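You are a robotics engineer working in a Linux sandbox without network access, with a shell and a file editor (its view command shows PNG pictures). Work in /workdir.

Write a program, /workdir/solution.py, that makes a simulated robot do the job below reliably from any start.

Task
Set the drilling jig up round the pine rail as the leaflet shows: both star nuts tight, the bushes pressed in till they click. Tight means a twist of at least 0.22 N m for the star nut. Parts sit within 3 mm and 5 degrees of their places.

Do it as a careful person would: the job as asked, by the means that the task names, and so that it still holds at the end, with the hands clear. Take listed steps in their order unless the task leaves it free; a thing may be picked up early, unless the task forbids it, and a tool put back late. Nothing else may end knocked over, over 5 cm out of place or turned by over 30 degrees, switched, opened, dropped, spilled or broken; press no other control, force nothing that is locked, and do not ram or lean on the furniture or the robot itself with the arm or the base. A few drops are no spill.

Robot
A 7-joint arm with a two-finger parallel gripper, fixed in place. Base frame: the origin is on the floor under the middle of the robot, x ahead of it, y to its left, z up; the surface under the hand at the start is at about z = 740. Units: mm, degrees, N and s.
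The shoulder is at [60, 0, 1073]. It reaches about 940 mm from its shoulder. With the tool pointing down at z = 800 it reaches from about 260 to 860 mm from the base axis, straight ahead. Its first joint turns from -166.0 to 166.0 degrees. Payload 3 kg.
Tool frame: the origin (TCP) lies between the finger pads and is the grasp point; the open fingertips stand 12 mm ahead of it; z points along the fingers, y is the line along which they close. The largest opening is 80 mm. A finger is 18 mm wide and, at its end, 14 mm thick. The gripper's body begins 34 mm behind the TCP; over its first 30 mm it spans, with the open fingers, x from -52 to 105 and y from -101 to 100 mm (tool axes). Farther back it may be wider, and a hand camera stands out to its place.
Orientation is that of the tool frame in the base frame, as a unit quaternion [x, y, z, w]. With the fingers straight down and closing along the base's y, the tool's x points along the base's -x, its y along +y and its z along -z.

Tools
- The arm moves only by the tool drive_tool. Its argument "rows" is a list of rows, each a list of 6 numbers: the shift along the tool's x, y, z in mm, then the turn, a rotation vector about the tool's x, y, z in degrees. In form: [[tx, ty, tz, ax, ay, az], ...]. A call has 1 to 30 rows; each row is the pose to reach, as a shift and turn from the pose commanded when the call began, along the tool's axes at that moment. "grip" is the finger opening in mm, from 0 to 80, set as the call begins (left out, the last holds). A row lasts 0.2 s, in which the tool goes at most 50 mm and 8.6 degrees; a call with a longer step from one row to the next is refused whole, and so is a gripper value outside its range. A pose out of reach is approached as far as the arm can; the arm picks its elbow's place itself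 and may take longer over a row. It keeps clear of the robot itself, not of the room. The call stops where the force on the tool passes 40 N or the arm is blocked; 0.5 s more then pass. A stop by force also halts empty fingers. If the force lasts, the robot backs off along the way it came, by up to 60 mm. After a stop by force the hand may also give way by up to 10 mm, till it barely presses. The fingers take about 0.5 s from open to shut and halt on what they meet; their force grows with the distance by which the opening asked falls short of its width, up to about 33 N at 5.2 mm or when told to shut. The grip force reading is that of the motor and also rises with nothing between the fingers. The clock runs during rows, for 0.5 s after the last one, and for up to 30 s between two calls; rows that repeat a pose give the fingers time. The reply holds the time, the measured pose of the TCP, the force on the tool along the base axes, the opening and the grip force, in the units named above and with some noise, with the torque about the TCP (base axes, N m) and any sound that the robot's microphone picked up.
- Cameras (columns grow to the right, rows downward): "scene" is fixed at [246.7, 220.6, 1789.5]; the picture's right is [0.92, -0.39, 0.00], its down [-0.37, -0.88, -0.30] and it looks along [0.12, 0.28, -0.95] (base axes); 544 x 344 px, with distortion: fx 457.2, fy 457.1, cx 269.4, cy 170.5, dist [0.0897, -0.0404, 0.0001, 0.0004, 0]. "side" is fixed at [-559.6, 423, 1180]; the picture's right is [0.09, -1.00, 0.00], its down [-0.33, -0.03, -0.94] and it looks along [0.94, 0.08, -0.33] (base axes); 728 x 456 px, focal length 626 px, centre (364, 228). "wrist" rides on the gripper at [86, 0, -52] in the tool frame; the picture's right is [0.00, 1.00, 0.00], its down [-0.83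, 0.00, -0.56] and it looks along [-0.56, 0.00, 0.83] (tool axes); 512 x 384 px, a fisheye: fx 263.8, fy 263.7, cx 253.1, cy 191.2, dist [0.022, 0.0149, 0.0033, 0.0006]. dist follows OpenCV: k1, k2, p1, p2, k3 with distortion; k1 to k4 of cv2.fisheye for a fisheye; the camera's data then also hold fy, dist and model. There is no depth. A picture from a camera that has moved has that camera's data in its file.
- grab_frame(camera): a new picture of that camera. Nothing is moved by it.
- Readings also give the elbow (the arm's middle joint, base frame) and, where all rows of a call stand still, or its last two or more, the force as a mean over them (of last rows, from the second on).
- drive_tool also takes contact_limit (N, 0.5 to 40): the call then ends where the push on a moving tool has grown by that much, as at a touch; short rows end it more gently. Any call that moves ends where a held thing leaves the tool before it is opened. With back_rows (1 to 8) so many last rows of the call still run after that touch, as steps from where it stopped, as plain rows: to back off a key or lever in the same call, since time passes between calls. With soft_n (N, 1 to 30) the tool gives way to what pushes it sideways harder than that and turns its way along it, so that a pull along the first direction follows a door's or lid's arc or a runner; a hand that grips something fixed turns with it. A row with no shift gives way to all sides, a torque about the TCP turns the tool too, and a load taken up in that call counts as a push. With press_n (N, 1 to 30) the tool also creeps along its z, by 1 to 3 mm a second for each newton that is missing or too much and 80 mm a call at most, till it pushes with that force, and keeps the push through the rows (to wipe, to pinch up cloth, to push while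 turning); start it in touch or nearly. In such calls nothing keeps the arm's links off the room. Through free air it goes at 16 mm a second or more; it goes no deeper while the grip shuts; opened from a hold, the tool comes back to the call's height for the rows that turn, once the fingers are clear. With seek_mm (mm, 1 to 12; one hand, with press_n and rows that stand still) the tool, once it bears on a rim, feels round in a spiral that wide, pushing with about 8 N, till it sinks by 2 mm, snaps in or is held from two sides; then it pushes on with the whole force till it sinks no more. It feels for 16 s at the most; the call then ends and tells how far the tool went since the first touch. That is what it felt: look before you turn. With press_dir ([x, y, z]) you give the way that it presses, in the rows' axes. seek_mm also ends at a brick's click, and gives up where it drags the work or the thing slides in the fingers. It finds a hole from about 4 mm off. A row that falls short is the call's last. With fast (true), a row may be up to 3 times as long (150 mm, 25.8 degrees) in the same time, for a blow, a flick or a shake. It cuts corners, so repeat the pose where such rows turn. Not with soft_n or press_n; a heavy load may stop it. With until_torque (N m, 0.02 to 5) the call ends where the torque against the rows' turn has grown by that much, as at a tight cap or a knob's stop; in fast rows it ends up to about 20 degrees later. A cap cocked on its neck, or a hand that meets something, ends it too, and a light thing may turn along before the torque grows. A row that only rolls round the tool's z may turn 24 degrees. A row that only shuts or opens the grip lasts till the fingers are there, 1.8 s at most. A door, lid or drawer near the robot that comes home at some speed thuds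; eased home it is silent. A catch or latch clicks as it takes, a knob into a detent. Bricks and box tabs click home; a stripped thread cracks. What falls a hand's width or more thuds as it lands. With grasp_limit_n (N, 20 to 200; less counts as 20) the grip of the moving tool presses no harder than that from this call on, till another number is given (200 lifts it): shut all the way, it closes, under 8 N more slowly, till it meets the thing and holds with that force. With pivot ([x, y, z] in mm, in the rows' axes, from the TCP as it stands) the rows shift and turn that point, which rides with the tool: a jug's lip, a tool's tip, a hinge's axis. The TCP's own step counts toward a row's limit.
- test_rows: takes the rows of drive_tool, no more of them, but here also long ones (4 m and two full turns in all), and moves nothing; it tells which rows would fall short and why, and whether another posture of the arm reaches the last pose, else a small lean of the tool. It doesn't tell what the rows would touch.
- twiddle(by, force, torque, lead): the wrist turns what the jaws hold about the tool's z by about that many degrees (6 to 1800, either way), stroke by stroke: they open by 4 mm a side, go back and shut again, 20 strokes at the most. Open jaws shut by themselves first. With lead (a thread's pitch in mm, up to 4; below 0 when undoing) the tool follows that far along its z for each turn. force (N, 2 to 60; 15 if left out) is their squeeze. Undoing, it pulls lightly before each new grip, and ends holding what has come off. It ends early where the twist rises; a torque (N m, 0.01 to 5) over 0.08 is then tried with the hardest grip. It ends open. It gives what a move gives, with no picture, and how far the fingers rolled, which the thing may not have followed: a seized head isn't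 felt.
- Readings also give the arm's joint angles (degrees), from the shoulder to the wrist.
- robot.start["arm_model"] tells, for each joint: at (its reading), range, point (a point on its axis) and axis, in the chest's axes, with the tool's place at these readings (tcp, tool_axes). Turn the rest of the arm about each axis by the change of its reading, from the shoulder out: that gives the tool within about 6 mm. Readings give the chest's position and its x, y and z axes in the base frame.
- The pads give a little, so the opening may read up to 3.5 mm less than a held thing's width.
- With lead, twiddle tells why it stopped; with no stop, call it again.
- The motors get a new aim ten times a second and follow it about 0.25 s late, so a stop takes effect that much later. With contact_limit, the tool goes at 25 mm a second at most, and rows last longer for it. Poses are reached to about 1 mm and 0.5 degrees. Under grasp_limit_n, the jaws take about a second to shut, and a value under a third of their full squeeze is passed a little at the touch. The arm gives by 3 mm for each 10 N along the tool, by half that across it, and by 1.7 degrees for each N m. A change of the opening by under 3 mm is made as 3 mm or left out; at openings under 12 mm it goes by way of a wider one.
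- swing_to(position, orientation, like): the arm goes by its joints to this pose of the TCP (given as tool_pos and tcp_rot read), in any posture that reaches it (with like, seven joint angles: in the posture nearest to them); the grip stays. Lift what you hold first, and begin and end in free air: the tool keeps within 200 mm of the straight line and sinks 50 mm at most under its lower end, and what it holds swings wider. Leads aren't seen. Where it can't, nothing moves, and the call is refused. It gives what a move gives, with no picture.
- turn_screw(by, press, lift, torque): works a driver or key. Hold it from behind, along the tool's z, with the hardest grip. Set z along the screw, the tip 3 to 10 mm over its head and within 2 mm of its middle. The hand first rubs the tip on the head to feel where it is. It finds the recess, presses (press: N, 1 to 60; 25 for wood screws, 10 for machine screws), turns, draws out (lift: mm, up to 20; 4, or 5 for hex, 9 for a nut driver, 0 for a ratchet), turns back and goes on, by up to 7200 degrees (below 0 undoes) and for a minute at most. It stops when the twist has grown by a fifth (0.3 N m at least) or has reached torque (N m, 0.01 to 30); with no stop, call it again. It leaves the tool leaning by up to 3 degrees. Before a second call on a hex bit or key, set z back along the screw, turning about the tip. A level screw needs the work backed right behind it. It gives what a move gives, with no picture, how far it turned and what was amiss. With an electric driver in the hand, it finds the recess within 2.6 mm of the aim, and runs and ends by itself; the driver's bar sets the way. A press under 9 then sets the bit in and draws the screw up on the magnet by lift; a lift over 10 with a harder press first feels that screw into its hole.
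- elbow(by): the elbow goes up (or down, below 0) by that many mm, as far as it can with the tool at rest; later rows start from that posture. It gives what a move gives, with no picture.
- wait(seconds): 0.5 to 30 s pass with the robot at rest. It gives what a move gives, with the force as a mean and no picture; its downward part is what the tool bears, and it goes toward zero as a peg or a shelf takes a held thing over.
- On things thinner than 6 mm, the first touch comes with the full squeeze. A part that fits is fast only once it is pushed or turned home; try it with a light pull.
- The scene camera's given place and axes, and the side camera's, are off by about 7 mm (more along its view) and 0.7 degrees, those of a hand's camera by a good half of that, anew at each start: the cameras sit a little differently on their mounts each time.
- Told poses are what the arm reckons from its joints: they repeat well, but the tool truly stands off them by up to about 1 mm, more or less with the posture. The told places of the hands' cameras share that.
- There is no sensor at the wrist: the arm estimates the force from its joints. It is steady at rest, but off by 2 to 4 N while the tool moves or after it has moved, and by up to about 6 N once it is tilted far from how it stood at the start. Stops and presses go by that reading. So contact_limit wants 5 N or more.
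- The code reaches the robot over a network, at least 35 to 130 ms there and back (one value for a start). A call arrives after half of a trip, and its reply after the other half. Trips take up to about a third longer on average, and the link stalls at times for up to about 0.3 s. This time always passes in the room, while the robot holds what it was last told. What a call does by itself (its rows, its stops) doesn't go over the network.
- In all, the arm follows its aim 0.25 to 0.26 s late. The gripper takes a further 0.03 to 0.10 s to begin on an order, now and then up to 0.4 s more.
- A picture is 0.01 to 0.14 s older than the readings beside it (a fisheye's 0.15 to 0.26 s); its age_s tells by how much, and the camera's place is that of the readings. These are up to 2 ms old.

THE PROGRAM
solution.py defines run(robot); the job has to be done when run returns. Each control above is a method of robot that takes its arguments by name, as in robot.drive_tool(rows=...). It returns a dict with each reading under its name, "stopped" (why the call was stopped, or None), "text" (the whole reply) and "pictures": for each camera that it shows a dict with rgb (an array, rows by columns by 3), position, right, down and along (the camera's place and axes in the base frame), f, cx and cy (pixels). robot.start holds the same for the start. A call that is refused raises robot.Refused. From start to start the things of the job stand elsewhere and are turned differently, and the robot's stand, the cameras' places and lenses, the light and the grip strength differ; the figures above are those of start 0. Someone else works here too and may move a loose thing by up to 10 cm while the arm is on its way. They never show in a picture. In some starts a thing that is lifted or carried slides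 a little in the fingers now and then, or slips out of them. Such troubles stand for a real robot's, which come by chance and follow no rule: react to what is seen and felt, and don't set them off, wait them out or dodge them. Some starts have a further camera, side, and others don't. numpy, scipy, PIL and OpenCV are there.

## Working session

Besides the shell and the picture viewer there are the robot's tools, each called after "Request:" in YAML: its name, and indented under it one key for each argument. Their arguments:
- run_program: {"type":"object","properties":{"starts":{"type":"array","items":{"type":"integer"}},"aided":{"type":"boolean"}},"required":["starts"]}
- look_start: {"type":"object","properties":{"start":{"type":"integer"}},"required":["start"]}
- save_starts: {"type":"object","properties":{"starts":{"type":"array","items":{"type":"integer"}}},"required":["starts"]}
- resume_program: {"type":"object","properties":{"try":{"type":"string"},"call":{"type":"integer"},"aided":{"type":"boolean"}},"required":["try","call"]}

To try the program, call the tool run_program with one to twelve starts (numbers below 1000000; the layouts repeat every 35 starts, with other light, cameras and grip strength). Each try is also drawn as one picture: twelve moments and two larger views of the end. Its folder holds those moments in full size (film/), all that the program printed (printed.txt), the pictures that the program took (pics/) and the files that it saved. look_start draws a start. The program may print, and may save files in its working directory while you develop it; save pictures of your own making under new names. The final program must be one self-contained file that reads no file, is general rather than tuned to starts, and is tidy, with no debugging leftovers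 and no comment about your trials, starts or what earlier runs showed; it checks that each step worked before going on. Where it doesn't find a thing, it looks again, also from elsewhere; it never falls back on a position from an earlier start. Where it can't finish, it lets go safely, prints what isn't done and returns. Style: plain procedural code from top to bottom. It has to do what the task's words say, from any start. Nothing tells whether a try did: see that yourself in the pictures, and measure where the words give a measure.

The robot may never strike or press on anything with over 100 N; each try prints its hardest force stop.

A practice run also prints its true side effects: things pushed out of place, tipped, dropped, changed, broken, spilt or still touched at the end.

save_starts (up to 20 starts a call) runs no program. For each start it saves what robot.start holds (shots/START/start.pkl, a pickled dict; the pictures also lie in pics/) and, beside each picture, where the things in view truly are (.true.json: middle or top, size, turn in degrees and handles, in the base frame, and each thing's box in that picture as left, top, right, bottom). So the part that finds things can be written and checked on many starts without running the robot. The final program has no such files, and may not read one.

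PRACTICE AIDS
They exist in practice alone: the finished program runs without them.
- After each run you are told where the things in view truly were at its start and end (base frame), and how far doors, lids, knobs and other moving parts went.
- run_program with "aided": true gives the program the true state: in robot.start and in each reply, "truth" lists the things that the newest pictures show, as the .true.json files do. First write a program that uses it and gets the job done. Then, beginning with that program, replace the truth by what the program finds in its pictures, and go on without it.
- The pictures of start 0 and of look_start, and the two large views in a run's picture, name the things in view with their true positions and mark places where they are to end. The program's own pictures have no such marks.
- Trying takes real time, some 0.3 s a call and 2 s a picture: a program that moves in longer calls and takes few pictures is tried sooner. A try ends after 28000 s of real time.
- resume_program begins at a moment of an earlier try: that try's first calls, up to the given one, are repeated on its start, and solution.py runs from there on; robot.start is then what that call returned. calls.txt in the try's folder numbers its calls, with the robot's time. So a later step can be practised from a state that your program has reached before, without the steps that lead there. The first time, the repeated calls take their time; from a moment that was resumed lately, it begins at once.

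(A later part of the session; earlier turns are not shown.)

```bash
cd /workdir && cat src/d_cam.py src/e_move.py
```

```text
# ---------------------------------------------------------------- the hand camera

def told_camera(picture):
    out = np.eye(4)
    out[:3, :3] = Rotation.from_matrix(np.c_[picture['right'], picture['down'], picture['along']]).as_matrix()
    out[:3, 3] = picture['position']
    return out


def bend(lens, angle):
    k, square = lens['dist'], angle * angle
    return angle * (1 + square * (k[0] + square * (k[1] + square * (k[2] + square * k[3]))))


def project(lens, points):
    """Pixels of points given in the camera's frame."""
    aside = np.hypot(points[..., 0], points[..., 1]) + 1e-9
    scale = bend(lens, np.minimum(np.arctan2(aside, points[..., 2]), 1.6)) / aside
    return np.stack([lens['cx'] + lens['f'] * scale * points[..., 0],
                     lens['cy'] + lens['fy'] * scale * points[..., 1]], -1)


def pixel_rays(lens, shape):
    """The unit ray of every pixel, in the camera's frame."""
    x, y = np.meshgrid((np.arange(shape[1]) - lens['cx']) / lens['f'], (np.arange(shape[0]) - lens['cy']) / lens['fy'])
    bent = np.hypot(x, y) + 1e-9
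    angles = np.linspace(0, 1.6, 800)
    angle = np.interp(bent, bend(lens, angles), angles)
    return np.stack([x / bent * np.sin(angle), y / bent * np.sin(angle), np.cos(angle)], -1)


def sample(image, pixels, how=cv2.INTER_LINEAR):
    """The image's values at any array of pixels."""
    flat = pixels.reshape(-1, 2).astype(np.float32)
    count = len(flat)
    flat = np.vstack([flat, np.zeros((1000 - count % 1000, 2), np.float32)]).reshape(-1, 1000, 2)
    values = cv2.remap(image, flat, None, how, borderMode=cv2.BORDER_REPLICATE)
    return values.reshape((-1,) + image.shape[2:])[:count].reshape(pixels.shape[:-1] + image.shape[2:])


def finger_shape(opening):
    """The fingers and the underside of the hand, in the tool's frame, as they hide things."""
    shape = [slab(0, 0, 34, 197, -70, -33)]
    for side in (-1, 1):
        shape += [slab(0, side * (opening / 2 + 7), 19, 15, -12, 12.5),
                  slab(0, side * (opening / 2 + 15), 21, 16, -19, -9),
                  slab(0, side * (opening / 2 + 20), 23, 27, -34, -17)]
    return shape


def camera_of(world, view):
    return view['tool'] @ world['mount']


def in_frame(view, pixels, border):
    rows, columns = view['image'].shape[:2]
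    return ((pixels[..., 0] > border) & (pixels[..., 0] < columns - 1 - border) & (pixels[..., 1] > border)
            & (pixels[..., 1] < rows - 1 - border)
            & (np.hypot(pixels[..., 0] - columns / 2, pixels[..., 1] - rows / 2) < 0.585 * columns))


def hand_cover(view):
    return [(finger_shape(view['opening']), view['tool'])]


def seen_edges(world, view, shape, frame, covers, step):
    """The edge points of a shape that show in a view: places in its frame, pixels, outward normals, outline flags."""
    camera = camera_of(world, view)
    eye = camera[:3, 3]
    local = inverse(camera) @ frame
    points, tangents, outward, outline = shape_edges(shape, carry(inverse(frame), eye), step)
    pixels = project(world['lens'], carry(local, points))
    along = unit(project(world['lens'], carry(local, points + 0.1 * tangents)) - pixels)
    normals = np.c_[along[:, 1], -along[:, 0]]
    out = project(world['lens'], carry(local, points + 0.1 * outward)) - pixels
    normals *= np.where(np.sum(normals * out, 1) < 0, -1, 1)[:, None]
    placed = carry(frame, points)
    keep = in_frame(view, pixels, 5) & (entry(shape, frame, eye, placed, -0.4) > 0.99)
    for cover, cover_frame in covers:
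        keep &= entry(cover, cover_frame, eye, placed, 0.6) > 1
    return points[keep], pixels[keep], normals[keep], outline[keep]


def find_edges(image, pixels, normals, reach):
    """Along each normal, the distance in pixels to the likeliest edge, and that edge's contrast."""
    steps = np.arange(-reach - 1, reach + 1.01, 0.5)
    along = np.c_[-normals[:, 1], normals[:, 0]]
    line = pixels[:, None] + steps[None, :, None] * normals[:, None]
    profile = sum(sample(image, line + k * along[:, None], cv2.INTER_CUBIC) for k in (-1, 0, 1)) / 3
    change = profile[:, 2:] - profile[:, :-2]
    grey = change.mean(2, keepdims=True)
    slope = np.sqrt(3 * grey[..., 0] ** 2 + 4 * np.sum((change - grey) ** 2, 2))
    steps = steps[1:-1]
    peak = (slope[:, 1:-1] >= slope[:, :-2]) & (slope[:, 1:-1] >= slope[:, 2:])
    score = peak * np.sqrt(slope[:, 1:-1]) * np.exp(-0.5 * (steps[1:-1] / (0.8 * reach)) ** 2)
    best, row = score.argmax(1) + 1, np.arange(len(pixels))
    a, b, c = slope[row, best - 1], slope[row, best], slope[row, best + 1]
    return steps[best] + np.clip(0.25 * (a - c) / (a - 2 * b + c - 1e-9), -0.5, 0.5), b * (score.max(1) > 0)


def fit_edges(world, sights, spread, reaches, step=1.5):
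    """Finds the numbers that lay shapes' edges on the pictures' edges.

    A sight is a view, a shape, a function from the numbers to the shape's pose, and the shapes that may hide it.
    The numbers start at zero and are expected within their spread. Returns them, and the share of the outline
    that met an edge, with a little more or less for the inner edges.
    """
    spread = np.array(spread, float)
    numbers = np.zeros(len(spread))
    share = 0.0
    for reach in reaches:
        rows = []
        for view, shape, placing, covers in sights:
            frame = placing(numbers)
            points, pixels, normals, outline = seen_edges(world, view, shape, frame, covers, step)
            if len(points) < 6:
                continue
            offset, contrast = find_edges(view['image'], pixels, normals, reach)
            back = inverse(camera_of(world, view))
            slopes = np.zeros((len(points), len(spread)))
            for k, nudge in enumerate(0.01 * np.eye(len(spread))):
                moved = project(world['lens'], carry(back @ placing(numbers + nudge), points))
                slopes[:, k] = np.sum((moved - pixels) * normals, 1) / 0.01
            trust = np.clip(contrast / view['grain'] / 4 - 0.5, 0, 1) * np.where(outline, 1, 0.6)
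            rows.append((slopes, offset, trust, outline, (np.abs(offset) < 1.2) & (contrast > 2.5 * view['grain'])))
        if not rows:
            return numbers, 0.0
        slopes, offset, trust, outline, met = (np.concatenate(column) for column in zip(*rows))
        change = np.zeros(len(spread))
        for width in (0.6 * reach, 0.35 * reach, 0.3 * reach):
            weight = trust / (1 + ((offset - slopes @ change) / width) ** 2) ** 2 / (0.5 * reach) ** 2
            change = np.linalg.solve(np.diag(spread ** -2) + slopes.T @ (slopes * weight[:, None]),
                                     slopes.T @ (weight * offset) - numbers / spread ** 2)
        numbers = numbers + change
        share = met[outline].sum() / max(outline.sum(), 1) + 0.1 * np.sum(met[~outline] - 0.5) / (np.sum(~outline) + 5)
    return numbers, share


def make_view(world, picture, opening):
    image = picture['rgb'].astype(np.float32)
    rough = np.abs(image[:, 1:] - image[:, :-1]).sum(2)
    return {'image': image, 'opening': opening, 'grain': max(0.8, 0.35 * float(np.median(rough))),
            'tool': world['origin'] @ told_camera(picture) @ inverse(world['told_mount'])}


# ---------------------------------------------------------------- the arm

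STRETCHED = 33.0  # the least bend of the elbow that is planned with


def hand_pose(stance):
    """The tool's pose for a stance: x, y, z, the camera's heading, the fingers' lean that way, and their roll."""
    return pose(stance[:3], (0, 0, stance[3])) @ pose(turn=(stance[5], 0, 0)) @ pose(turn=(0, 180 - stance[4], 0))


def stance_of(tool):
    heading, roll = bearing(tool[:3, 1]) - 90, elevation(tool[:3, 1])
    along = (pose(turn=(-roll, 0, 0)) @ pose(turn=(0, 0, -heading)) @ tool)[:3, 2]
    return np.r_[tool[:3, 3], heading, np.degrees(np.arctan2(along[0], -along[2])), roll]


def raised(stance, rise):
    return stance + np.array([0, 0, rise, 0, 0, 0])


def here(world):
    return stance_of(world['tool'])


def azimuth(world, place):
    return bearing(np.asarray(place)[:2] - world['shoulder'][:2])


def radius(world, place):
    return np.linalg.norm(np.asarray(place)[..., :2] - world['shoulder'][:2], axis=-1)


def twist(world, stance):
    """The heading counted from the arm's direction, in the turn that the last joint can make."""
    return wrap(stance[3] - azimuth(world, stance) - 45) + 45


def arm_chain(world, angles):
    """The tool's pose, and the points and axes of the joints, at these joint angles."""
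    model, frame, points, axes = world['arm'], world['chest'], [], []
    for point, axis, change in zip(model['point'], model['axis'], np.asarray(angles) - model['at']):
        points.append(carry(frame, point))
        axes.append(frame[:3, :3] @ axis)
        link = pose(turn=np.multiply(axis, change))
        link[:3, 3] = point - link[:3, :3] @ point
        frame = frame @ link
    tool = pose(model['tcp'])
    tool[:3, :3] = np.transpose(model['tool_axes'])
    return frame @ tool, np.array(points), np.array(axes)


def posture(world, stance):
    """Joint angles that reach a stance with the elbow up and room to spare, or None."""
    goal = hand_pose(stance)
    aside = np.radians(twist(world, stance))
    angles = np.array([azimuth(world, stance), 35, 0, 100, 0, 45 - stance[4] * np.cos(aside), -np.degrees(aside)])
    free = [0, 1, 3, 4, 5, 6]
    for count in range(25):
        tool, points, axes = arm_chain(world, angles)
        miss = np.r_[goal[:3, 3] - tool[:3, 3], 300 * cv2.Rodrigues(goal[:3, :3] @ tool[:3, :3].T)[0].ravel()]
        if np.linalg.norm(miss) < 0.5:
            low, high = np.transpose(world['arm']['range'])
            inside = np.all(angles > low + 5) and np.all(angles < high - 5) and abs(angles[4]) < 110
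            return angles if inside else None
        if count > 7 and angles[3] == STRETCHED:
            return None
        slopes = np.c_[np.cross(axes, tool[:3, 3] - points), 300 * axes][free].T
        step = np.degrees(np.linalg.solve(slopes.T @ slopes + 30 * np.eye(6), slopes.T @ miss))
        angles[free] += step * min(1, 20 / np.abs(step).max())
        angles[3] = max(angles[3], STRETCHED)
    return None


def note(world, reply):
    """Keeps a reply's readings."""
    tool = pose(reply['tool_pos'])
    tool[:3, :3] = Rotation.from_quat(reply['tcp_rot']).as_matrix()
    world.update(reading=reply, tool=world['origin'] @ tool, opening=reply['gripper_width'])
    world['heard'] += ' ' + str(reply.get('heard', ''))
    return reply


def drive(world, poses, **options):
    """One call of the arm through these poses of the tool."""
    back = inverse(world['tool'])
    rows = [[round(float(value), 3) for value in np.r_[(back @ goal)[:3, 3], turn_of(back @ goal)]] for goal in poses]
    return note(world, world['robot'].drive_tool(rows=rows, **options))


def stand(world, rows=2, **options):
    return drive(world, [world['tool']] * rows, **options)


def leg(world, start, end, pace):
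    """The stances on a straight line to an end, a row apart."""
    change = end - start
    change[3] = wrap(azimuth(world, end) - azimuth(world, start)) + twist(world, end) - twist(world, start)
    count = int(max(np.linalg.norm(change[:3]) / pace, np.abs(change[3:]).sum() / 7)) + 1
    return [start + change * (k + 1) / count for k in range(count)]


def glide(world, stances, pace=35, **options):
    """Moves through stances on straight lines, easing into each. Tells whether the tool got there."""
    path = [here(world)]
    for stance in stances:
        path += leg(world, path[-1], stance, pace)
        path.insert(-1, 0.7 * path[-1] + 0.3 * path[-2])
    path = path[1:] + path[-1:]
    for first in range(0, len(path), 30):
        poses = [hand_pose(stance) for stance in path[first:first + 30]]
        if drive(world, poses, **options)['stopped'] or gap(world, poses[-1]) > 20:
            return False
    return gap(world, poses[-1]) < 4


def gap(world, goal):
    """How far the tool stands from a pose, a degree counting as a millimetre."""
    miss = inverse(world['tool']) @ goal
    return max(np.linalg.norm(miss[:3, 3]), np.linalg.norm(turn_of(miss)))


def tidy_elbow(world, most=15):
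    """Brings the elbow back over the line from shoulder to wrist, where it has wandered off to a side."""
    wrist = arm_chain(world, world['reading']['joint angles'])[1][5] - world['shoulder']
    elbow = carry(world['origin'], world['reading']['elbow']) - world['shoulder']
    side = unit(np.cross(wrist, [0, 0, 1]))
    if abs(np.degrees(np.arctan2(elbow @ side, elbow @ unit(np.cross(side, wrist))))) > most:
        note(world, world['robot'].elbow(by=150))


def look(world):
    """A settled picture of the hand camera."""
    picture = world['robot'].grab_frame(camera='wrist')['pictures']['wrist']
    return make_view(world, picture, world['opening'])


def rebase(world, frame, views=()):
    """Makes a pose the frame that everything is reckoned in from now on."""
    for keeper, key in [(world, 'origin'), (world, 'chest'), (world, 'tool')] + [(view, 'tool') for view in views]:
        keeper[key] = inverse(frame) @ keeper[key]
    world['shoulder'] = carry(world['chest'], world['arm']['point'][1])


def begin(robot):
    """What the program knows of the robot and the room, filled in as it goes."""
    start = robot.start
    picture = start['pictures']['wrist']
    world = {'robot': robot, 'arm': {key: np.array(value, float) for key, value in start['arm_model'].items()},
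             'origin': np.eye(4), 'chest': pose(start['chest position']), 'heard': '',
             'lens': {key: picture[key] for key in ('f', 'fy', 'cx', 'cy', 'dist')},
             'fixed': [], 'fitted': [], 'loose': [], 'held': None, 'dropped': set(), 'recent': [], 'felt': []}
    world['chest'][:3, :3] = np.transpose(start['chest axes'])
    world['rays'] = pixel_rays(world['lens'], picture['rgb'].shape)
    note(world, start)
    world['mount'] = world['told_mount'] = inverse(world['tool']) @ told_camera(picture)
    rebase(world, pose((0, 0, TABLE_HEIGHT)))
    return world
```

```bash
cd /workdir && cat src/f_sight.py
```

```text
# ---------------------------------------------------------------- seeing what lies on the table

CORNER, EXTENT, CELL = np.array([-700, -480]), np.array([1400, 1000]), 4
GROUND = np.dstack(np.meshgrid(*[np.arange(c, c + e, CELL, dtype=float) for c, e in zip(CORNER, EXTENT)]))
COOL = np.array([-0.45, -0.44, 0.89])  # weighs the logarithms of red, green and blue into a bluish tint


def disc(reach):
    return cv2.getStructuringElement(cv2.MORPH_ELLIPSE, (2 * reach + 1, 2 * reach + 1))


def read_map(chart, points, cell=1):
    """A map's values under these points."""
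    index = np.clip((points[..., :2] - CORNER) / cell + 0.5, 0, np.array(chart.shape[::-1]) - 1).astype(int)
    return chart[index[..., 1], index[..., 0]]


def clearances(heights, points):
    """How far these points stand over a map of heights."""
    return points[..., 2] - read_map(heights, points)


def solids(world, but=None):
    """The shape, pose and colour of all that is known to stand on the table."""
    parts = [thing for thing in world['fitted'] + world['loose'] if thing is not but]
    return world['fixed'] + [(PARTS[t['kind']]['shape'], t['pose'], PARTS[t['kind']]['colour']) for t in parts]


def relief(known):
    """A map, at a millimetre a cell, of how high these solids stand."""
    heights = np.zeros(EXTENT[::-1], np.float32)
    for shape, frame, _ in known:
        for piece in shape:
            if piece.get('hole'):
                continue
            piece = dict(piece, radius=piece['radius'] + piece['lobes']) if 'lobes' in piece else piece
            points = carry(frame, shape_points([piece]))[:, :2] - CORNER
            low, high = np.clip([points.min(0) - 3, points.max(0) + 4], 0, EXTENT).astype(int)
            x, y = np.meshgrid(np.arange(low[0], high[0]), np.arange(low[1], high[1]))
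            eye = np.r_[(low + high) / 2 + CORNER, 1e6]
            tops = 1e6 * (1 - entry([piece], frame, eye, np.dstack([x + CORNER[0], y + CORNER[1], 0 * x])))
            heights[y, x] = np.maximum(heights[y, x], tops)
    return heights


def log_colours(view):
    return np.log(cv2.GaussianBlur(view['image'], (0, 0), 0.9) + 4)


def clear_pixels(world, view):
    """The pixels of a view that lie in the lens's circle and past the fingers."""
    if 'clear' not in view:
        rows, columns = view['image'].shape[:2]
        hidden = entry(finger_shape(view['opening']), np.eye(4), world['mount'][:3, 3],
                       carry(world['mount'], world['rays']), 1.0) < np.inf
        view['clear'] = in_frame(view, np.dstack(np.meshgrid(np.arange(columns), np.arange(rows))), 0) & ~hidden
    return view['clear']


def colour_masks(world, view):
    """Sorts a view's pixels by how their colour differs from the table's."""
    if 'masks' not in view:
        change = log_colours(view) - world['table']
        red, blue, light = change[..., 0] - change[..., 1], change[..., 2] - change[..., 1], change.max(2)
        cool, warm, dark = change @ COOL, 0.55 * red - 0.83 * blue, light < -0.9
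        masks = {'red': (red > 0.5) & (light > -1.2),
                 'yellow': (blue < -0.36) & (blue < -1.5 * red) & (light > -1.3),
                 'blue': (cool > 0.45) & (light > -1.2),
                 'black': dark & (red < 0.5) & (cool < 0.45) | (light < -1.3),
                 'wood': (warm > 0.065) & (blue > -0.36) & (red < 0.3) & ~dark,
                 'grey': (cool > 0.055) & (cool < 0.45) & ~dark,
                 'steel': (cool > 0.095) & (cool < 0.4) & ~dark,
                 'table': (cool < 0.045) & (warm < 0.06) & (np.abs(red) < 0.07) & (light > -0.6)}
        clear = clear_pixels(world, view)
        view['masks'] = {name: cv2.morphologyEx((mask & clear).astype(np.uint8), cv2.MORPH_OPEN, disc(1))
                         for name, mask in masks.items()}
    return view['masks']


def from_above(world, view, image, height=0.0):
    """An image of a view, laid out on a level at this height, and which cells of that level the view shows."""
    points = np.dstack([GROUND, np.full(GROUND.shape[:2], height)])
    pixels = project(world['lens'], carry(inverse(camera_of(world, view)), points))
    clear = sample(clear_pixels(world, view).astype(np.uint8), pixels, cv2.INTER_NEAREST) > 0
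    return sample(image, pixels, cv2.INTER_NEAREST), clear & in_frame(view, pixels, 1)


def best_rectangle(evidence, length, width, yaws):
    """Where on a map a rectangle is best filled and its surround emptiest: a score up to 1, and the pose."""
    steps = np.arange(-70, 71) * CELL
    best = (-1.0, np.eye(4))
    for yaw in yaws:
        local = np.dstack(np.meshgrid(steps, steps)) @ pose(turn=(0, 0, yaw))[:2, :2]
        beyond = (np.abs(local) - (length / 2, width / 2)).max(2)
        inside, around = beyond < 0, (beyond >= 0) & (beyond < 24)
        kernel = inside / inside.sum() - around / around.sum()
        scores = cv2.filter2D(evidence.astype(np.float32), -1, kernel / 2, borderType=cv2.BORDER_CONSTANT)
        if scores.max() > best[0]:
            best = (scores.max(), pose((*GROUND.reshape(-1, 2)[scores.argmax()], 0), (0, 0, yaw)))
    return best


def covers_of(view, known):
    return hand_cover(view) + [(shape, frame) for shape, frame, _ in known]


def box_round(world, view, kind, frame, margin):
    """The corners of the box that a part fills in a view, with a margin in pixels."""
    pixels = project(world['lens'], carry(inverse(camera_of(world, view)) @ frame, POINTS[kind]))
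    return np.array([pixels.min(0) - margin, pixels.max(0) + margin])


def patch_of(world, view, box, known, alike=()):
    """Pixels on a grid over a box, a point on the ray of each, and how far along that ray a thing can show.

    Nothing can be made out in front of solids whose colour is alike.
    """
    rows, columns = view['image'].shape[:2]
    step = 1 + int(np.sqrt(np.prod(box[1] - box[0])) / 55)
    low, high = np.maximum(box[0], 0).astype(int), np.minimum(box[1], (columns, rows)).astype(int)
    pixels = np.s_[low[1]:max(high[1], low[1]):step, low[0]:max(high[0], low[0]):step]
    camera = camera_of(world, view)
    points = carry(camera, world['rays'][pixels])
    sight = np.where(clear_pixels(world, view)[pixels], 1e4, 0)
    for shape, frame, tint in known:
        depth = entry(shape, frame, camera[:3, 3], points, 1.5 if tint in alike else 0)
        sight = np.where(depth < np.inf, 0, sight) if tint in alike else np.minimum(sight, depth + 3)
    return pixels, points, sight


def blends(colour):
    """The colours that a part of this colour is lost against."""
    return (colour, 'print', 'deck') if colour == 'grey' else (colour, 'print')


def on_level(eye, points, height):
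    """Where the lines from an eye through points meet a level."""
    return eye + (points - eye) * (height - eye[2]) / np.minimum(points[..., 2:] - eye[2], -1e-3)


def blobs(world, view, mask, alike):
    """The patches of a mask that lie over the table and that no fixed solid of a colour alike explains."""
    camera = camera_of(world, view)
    where = np.nonzero(mask)
    points = carry(camera, world['rays'][where])
    keep = read_map(world['top'], on_level(camera[:3, 3], points, DECK), CELL) > 0
    for shape, frame, tint in solids(dict(world, loose=[])):
        if tint in alike:
            keep[keep] = entry(shape, frame, camera[:3, 3], points[keep], 1.5) == np.inf
    mask = np.zeros_like(mask)
    mask[where] = keep
    mask = cv2.morphologyEx(mask, cv2.MORPH_OPEN, disc(1))
    return [cv2.drawContours(np.zeros_like(mask), [outline], 0, 1, cv2.FILLED)
            for outline in cv2.findContours(mask, cv2.RETR_EXTERNAL, cv2.CHAIN_APPROX_SIMPLE)[0]
            if cv2.contourArea(outline) > 40]


def overlap(kind, frame, eye, points, sight, blob):
    """How well a part's silhouette and a blob agree, and the silhouette."""
    shown = entry(PARTS[kind]['shape'], frame, eye, points) < sight
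    return (shown & blob).sum() / max((shown | blob).sum(), 1), shown


def guesses(kind, eye, points, sight, blob, heights):
    """The ways in which a part could lie and make this blob, each with its overlap."""
    for level in np.unique(np.rint(read_map(heights, on_level(eye, points[blob], 30)).tolist() + [0])):
        if level > 60:
            break
        for rest in PARTS[kind]['rests']:
            half = middle(kind, resting(kind, rest, 0, (0, 0, 0)))[2]
            spots = on_level(eye, points, level + half)[..., :2]
            centre = spots[blob].mean(0)
            spread, axes = np.linalg.eigh(np.cov(spots[blob].T))
            if not 0.35 < 3.5 * np.sqrt(spread[1]) / SIZE[kind].max() < 2.5:
                continue
            if kind in ROUND and rest % 180 == 0:
                yaws = (0, 20, 40) if kind == 'nut' else (0,)
            else:
                yaws = bearing(axes[:, 1]) + np.arange(0, 360 if kind in HEADED else 180, 22.5)
            for yaw in yaws[:1] if kind in LONG else yaws:
                place = centre.copy()
                for _ in range(3):
                    frame = resting(kind, rest, yaw, (*place, level))
                    score, shown = overlap(kind, frame, eye, points, sight, blob)
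                    if score < 0.2:
                        break
                    place += centre - spots[shown].mean(0)
                under = read_map(heights, carry(frame, POINTS[kind] * (0.8, 0.8, 1)))
                if np.any(np.abs(under - level) < 1.5) and np.mean(under > level + 1.5) < 0.25:
                    yield score, kind, frame


def tumbled_guesses(kind, eye, points, sight, blob):
    """The ways in which a part could lean on something and make this blob, each with its overlap."""
    rays = unit(points - eye)
    aim = unit(rays[blob].mean(0))
    along = bearing(np.linalg.eigh(np.cov(on_level(eye, points[blob], 30)[:, :2].T))[1][:, 1])
    if kind in ROUND:
        turns = range(0, 360, 24), [0], range(15, 180 if kind in HEADED else 91, 15)
    elif kind in LONG:
        turns = along + np.array([-6, 0, 6]), range(-24, 25, 8), range(-75, 91, 15)
    else:
        turns = along + np.arange(0, 180, 30), range(-80, 81, 20), range(-60, 91, 30)
    for yaw, pitch, roll in itertools.product(*turns):
        frame = pose(turn=(0, 0, yaw)) @ pose(turn=(0, pitch, 0)) @ pose(turn=(roll, 0, 0))
        line = on_level(eye, eye + aim, 45) - eye
        for _ in range(4):
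            frame[:3, 3] += eye + line - middle(kind, frame)
            score, shown = overlap(kind, frame, eye, points, sight, blob)
            if score < 0.15:
                break
            reach = np.linalg.norm(line) * np.sqrt(shown.sum() / blob.sum())
            line = reach * unit(unit(line) + aim - unit(rays[shown].mean(0)))
        if -5 < lowest(kind, frame) < STUD_TOP:
            yield score, kind, frame


def part_in_sight(world, view, kind, frame, known, alike=()):
    """The share of a part that lies in a view, is not hidden and does not blend with what is behind it."""
    camera = camera_of(world, view)
    points = carry(frame, POINTS[kind])
    shown = in_frame(view, project(world['lens'], carry(inverse(camera), points)), 3)
    shown &= entry(*hand_cover(view)[0], camera[:3, 3], points, 1.5) > 1
    for shape, cover_frame, tint in known:
        depth = entry(shape, cover_frame, camera[:3, 3], points, -1.0)
        shown &= depth > (1e3 if tint in alike and tint != 'print' else 0.99)
    return shown.mean()


def refine(world, views, kind, frame, known, free):
    """Lays a guess on the edges of views, keeping it level unless it is free. Returns the pose and the share met."""
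    spread = [4, 4, 4, 10, 10, 12] if free else [4, 4, 12]
    step = 0.8 + np.linalg.norm(middle(kind, frame) - camera_of(world, views[-1])[:3, 3]) / 250

    def placing(numbers):
        return nudged(kind, frame, *(np.split(numbers, 2) if free else (np.r_[numbers[:2], 0], (0, 0, numbers[2]))))
    sights = [(view, PARTS[kind]['shape'], placing, covers_of(view, known)) for view in views]
    numbers, share = fit_edges(world, sights, spread, [8, 5, 5, 3, 2, 2] if free else [5, 3, 2, 2], step)
    return placing(numbers), share


def explain(world, view, mask, kinds, known, heights, alike):
    """The part that best explains a blob, with its pose, a score up to 1, its distance and its share in sight."""
    eye = camera_of(world, view)[:3, 3]
    left, top, wide, high = cv2.boundingRect(mask)
    box = np.array([[left, top], [left + wide, top + high]]) + np.outer(SIDES, [4 + 0.4 * max(wide, high)] * 2)
    pixels, points, sight = patch_of(world, view, box, known, alike)
    blob = mask[pixels] > 0
    if blob.sum() < 12:
        return None
    lying = [option for kind in kinds for option in guesses(kind, eye, points, sight, blob, heights)]
    earlier = [(overlap(thing['kind'], thing['pose'], eye, points, sight, blob)[0] + 0.03, thing['kind'], thing['pose'])
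               for thing in world['loose'] if thing['kind'] in kinds]
    lying = sorted(lying + earlier, key=lambda option: -option[0])
    slid = [(score, kind, frame @ pose((along, 0, 0))) for score, kind, frame in lying[:1] if kind in LONG
            for along in (-12, -8, -4, 4, 8, 12)]
    options = [option + (False,) for option in lying[:4] + [o for o in lying if o[2][2, 2] > 0.95][:1] + slid
               if option[0] > max(0.45, lying[0][0] - 0.2)]
    for kind in world['dropped'] & set(kinds):
        if read_map(heights, on_level(eye, points, 15)).any():
            leaning = sorted(tumbled_guesses(kind, eye, points, sight, blob), key=lambda option: -option[0])
            options += [option + (True,) for option in leaning[:10] + earlier + lying[:2] if option[0] > 0.45]
    things = []
    for _, kind, frame, free in options:
        frame, share = refine(world, world['recent'] if kind in world['dropped'] else [view], kind, frame, known, free)
        score = 0.55 * overlap(kind, frame, eye, points, sight, blob)[0] + 0.45 * share + 0.02 * (frame[2, 2] > 0.95)
        if free:
            score -= 0.03 + max(0, np.mean(clearances(heights, carry(frame, POINTS[kind])) < -3) - 0.05)
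        if kind == 'sleeve' and frame[2, 2] < 0.95:
            score -= max(0, 0.4 - (colour_share(world, view, kind, frame, known, 'steel') or 0))
        things.append({'kind': kind, 'pose': frame, 'score': score,
                       'distance': np.linalg.norm(middle(kind, frame) - eye),
                       'shown': part_in_sight(world, view, kind, frame, known, alike)})
    return max(things, key=lambda thing: thing['score'], default=None)


def crispness(slopes, pixels, normals):
    """For each edge point, from -1 to 1, how clearly an image with these slopes changes across it and not along it."""
    slope = sample(slopes, pixels).reshape(pixels.shape[:-1] + (2, -1))
    across, along = (np.sqrt(np.mean(np.sum(slope * way[..., None], -2) ** 2, -1))
                     for way in (normals, normals[:, ::-1] * (1, -1)))
    return np.clip((across - 2 * along) / 0.015, -1, 1)


def sleeve_on_deck(world, view, known, heights):
    """The likeliest sleeve on the deck, which is as grey as it is, going by the edges that nothing else explains."""
    camera, covers = camera_of(world, view), covers_of(view, known)
    slopes = np.dstack(np.gradient(log_colours(view).mean(2))[::-1]) * colour_masks(world, view)['grey'][..., None]
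    for shape, frame, _ in known:
        for pixel in seen_edges(world, view, shape, frame, covers, 1.0)[1]:
            cv2.circle(slopes, tuple(int(value) for value in pixel + 0.5), 3, (0, 0), cv2.FILLED)
    shifts = np.array(list(itertools.product(np.arange(-12, 13, 1.5), np.arange(-12, 13, 1.5), [0])))
    options = []
    for x, y, turn in itertools.product(range(-138, 139, 25), range(-50, 51, 25), range(-15, 180, 15)):
        frame = resting('sleeve', 90 * (turn >= 0), max(turn, 0), (x, y, DECK))
        points, _, normals, _ = seen_edges(world, view, PARTS['sleeve']['shape'], frame, hand_cover(view), 3)
        if len(points) > 25 and np.linalg.norm(frame[:3, 3] - camera[:3, 3]) < 300:
            placed = carry(frame, points) + shifts[:, None]
            pixels = project(world['lens'], carry(inverse(camera), placed))
            scores = crispness(slopes, pixels, normals) - (clearances(heights, placed) < -2)
            options.append((scores.mean(1).max(), pose(shifts[scores.mean(1).argmax()]) @ frame))
    things = []
    for score, frame in sorted(options, key=lambda option: -option[0])[:3]:
        frame, share = refine(world, world['recent'], 'sleeve', frame, known, False)
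        things.append({'kind': 'sleeve', 'pose': frame, 'score': min(share, 1.4 * score),
                       'distance': np.linalg.norm(middle('sleeve', frame) - camera[:3, 3]),
                       'shown': part_in_sight(world, view, 'sleeve', frame, known)})
    return best_of([(thing['score'], thing) for thing in things if thing['score'] > 0.76])


def missing(world, kind):
    return PARTS[kind]['count'] - sum(thing['kind'] == kind for thing in world['fitted'])


def place_of(thing):
    return middle(thing['kind'], thing['pose'])


def by_jig(thing, margin):
    """Whether a part lies over the base, or within a margin of it."""
    return np.all(np.abs(carry(thing['pose'], POINTS[thing['kind']])[:, :2]) < BASE[0]['half'] + margin, axis=1).any()


def same_part(one, other):
    length, width, _ = SIZE[one['kind']]
    return (PARTS[one['kind']]['colour'] == PARTS[other['kind']]['colour']
            and np.linalg.norm(place_of(one) - place_of(other)) < 0.7 * width + 0.2 * length)


def spot(world, view):
    """The loose parts that a view shows."""
    wanted = [kind for kind in PARTS if missing(world, kind)]
    found = []
    for colour in sorted({PARTS[kind]['colour'] for kind in wanted}):
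        kinds = [kind for kind in wanted if PARTS[kind]['colour'] == colour]
        sure = [thing for thing in world['loose'] if thing['kind'] not in kinds and thing['score'] > 0.85]
        known = solids(dict(world, loose=sure))
        heights = relief(known)
        found += [explain(world, view, blob, kinds, known, heights, blends(colour))
                  for name in (('grey', 'steel') if colour == 'grey' else (colour,))
                  for blob in blobs(world, view, colour_masks(world, view)[name], blends(colour))]
        if colour == 'grey' and 'sleeve' in world['dropped']:
            found.append(sleeve_on_deck(world, view, known, heights))
    found = [thing for thing in found if thing and thing['score'] > 0.62 and thing['shown'] > 0.5
             and read_map(world['ours'], place_of(thing), CELL)]
    return [thing for thing in found if thing is max((t for t in found if same_part(t, thing)), key=merit)]


def merit(thing):
    """How far a sighting can be trusted."""
    return thing['score'] + 0.2 * thing['shown'] - thing['distance'] / 2000


def colour_share(world, view, kind, frame, known, colour=None):
    """How much of a part at this pose shows the part's colour, or None where little of it is in sight."""
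    camera = camera_of(world, view)
    if part_in_sight(world, view, kind, frame, known) < 0.5:
        return None
    pixels, points, sight = patch_of(world, view, box_round(world, view, kind, frame, 1), known)
    depth = entry(PARTS[kind]['shape'], frame, camera[:3, 3], points)
    if np.sum(depth < sight) < max(20, 0.5 * np.sum(depth < np.inf)):
        return None
    return colour_masks(world, view)[colour or PARTS[kind]['colour']][pixels][depth < sight].mean()


def forget(world, thing):
    world['loose'] = [other for other in world['loose'] if other is not thing]


def candidates(world, kind):
    return sorted((thing for thing in world['loose'] if thing['kind'] == kind), key=merit, reverse=True)


def take_in(world, view):
    """Brings the list of loose parts up to date with a view. Returns the parts that the view shows."""
    world['recent'] = world['recent'][-2:] + [view]
    for thing in world['loose']:
        share = colour_share(world, view, thing['kind'], thing['pose'], solids(world, thing))
        if share is not None and share < (0.1 if thing['kind'] == 'sleeve' else 0.3):
            forget(world, thing)
    seen = []
    for new in spot(world, view):
        same = [thing for thing in world['loose'] if same_part(thing, new)]
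        lead = 0.3 if new['distance'] < 220 else 0.03
        best = max(same + [new], key=lambda thing: merit(thing) + lead * (thing is new))
        for thing in same:
            forget(world, thing)
        world['loose'].append(best)
        seen.append(best)
    for kind in PARTS:
        for thing in candidates(world, kind)[missing(world, kind):]:
            if thing['score'] < 0.85 or not missing(world, kind):
                forget(world, thing)
    return seen
```

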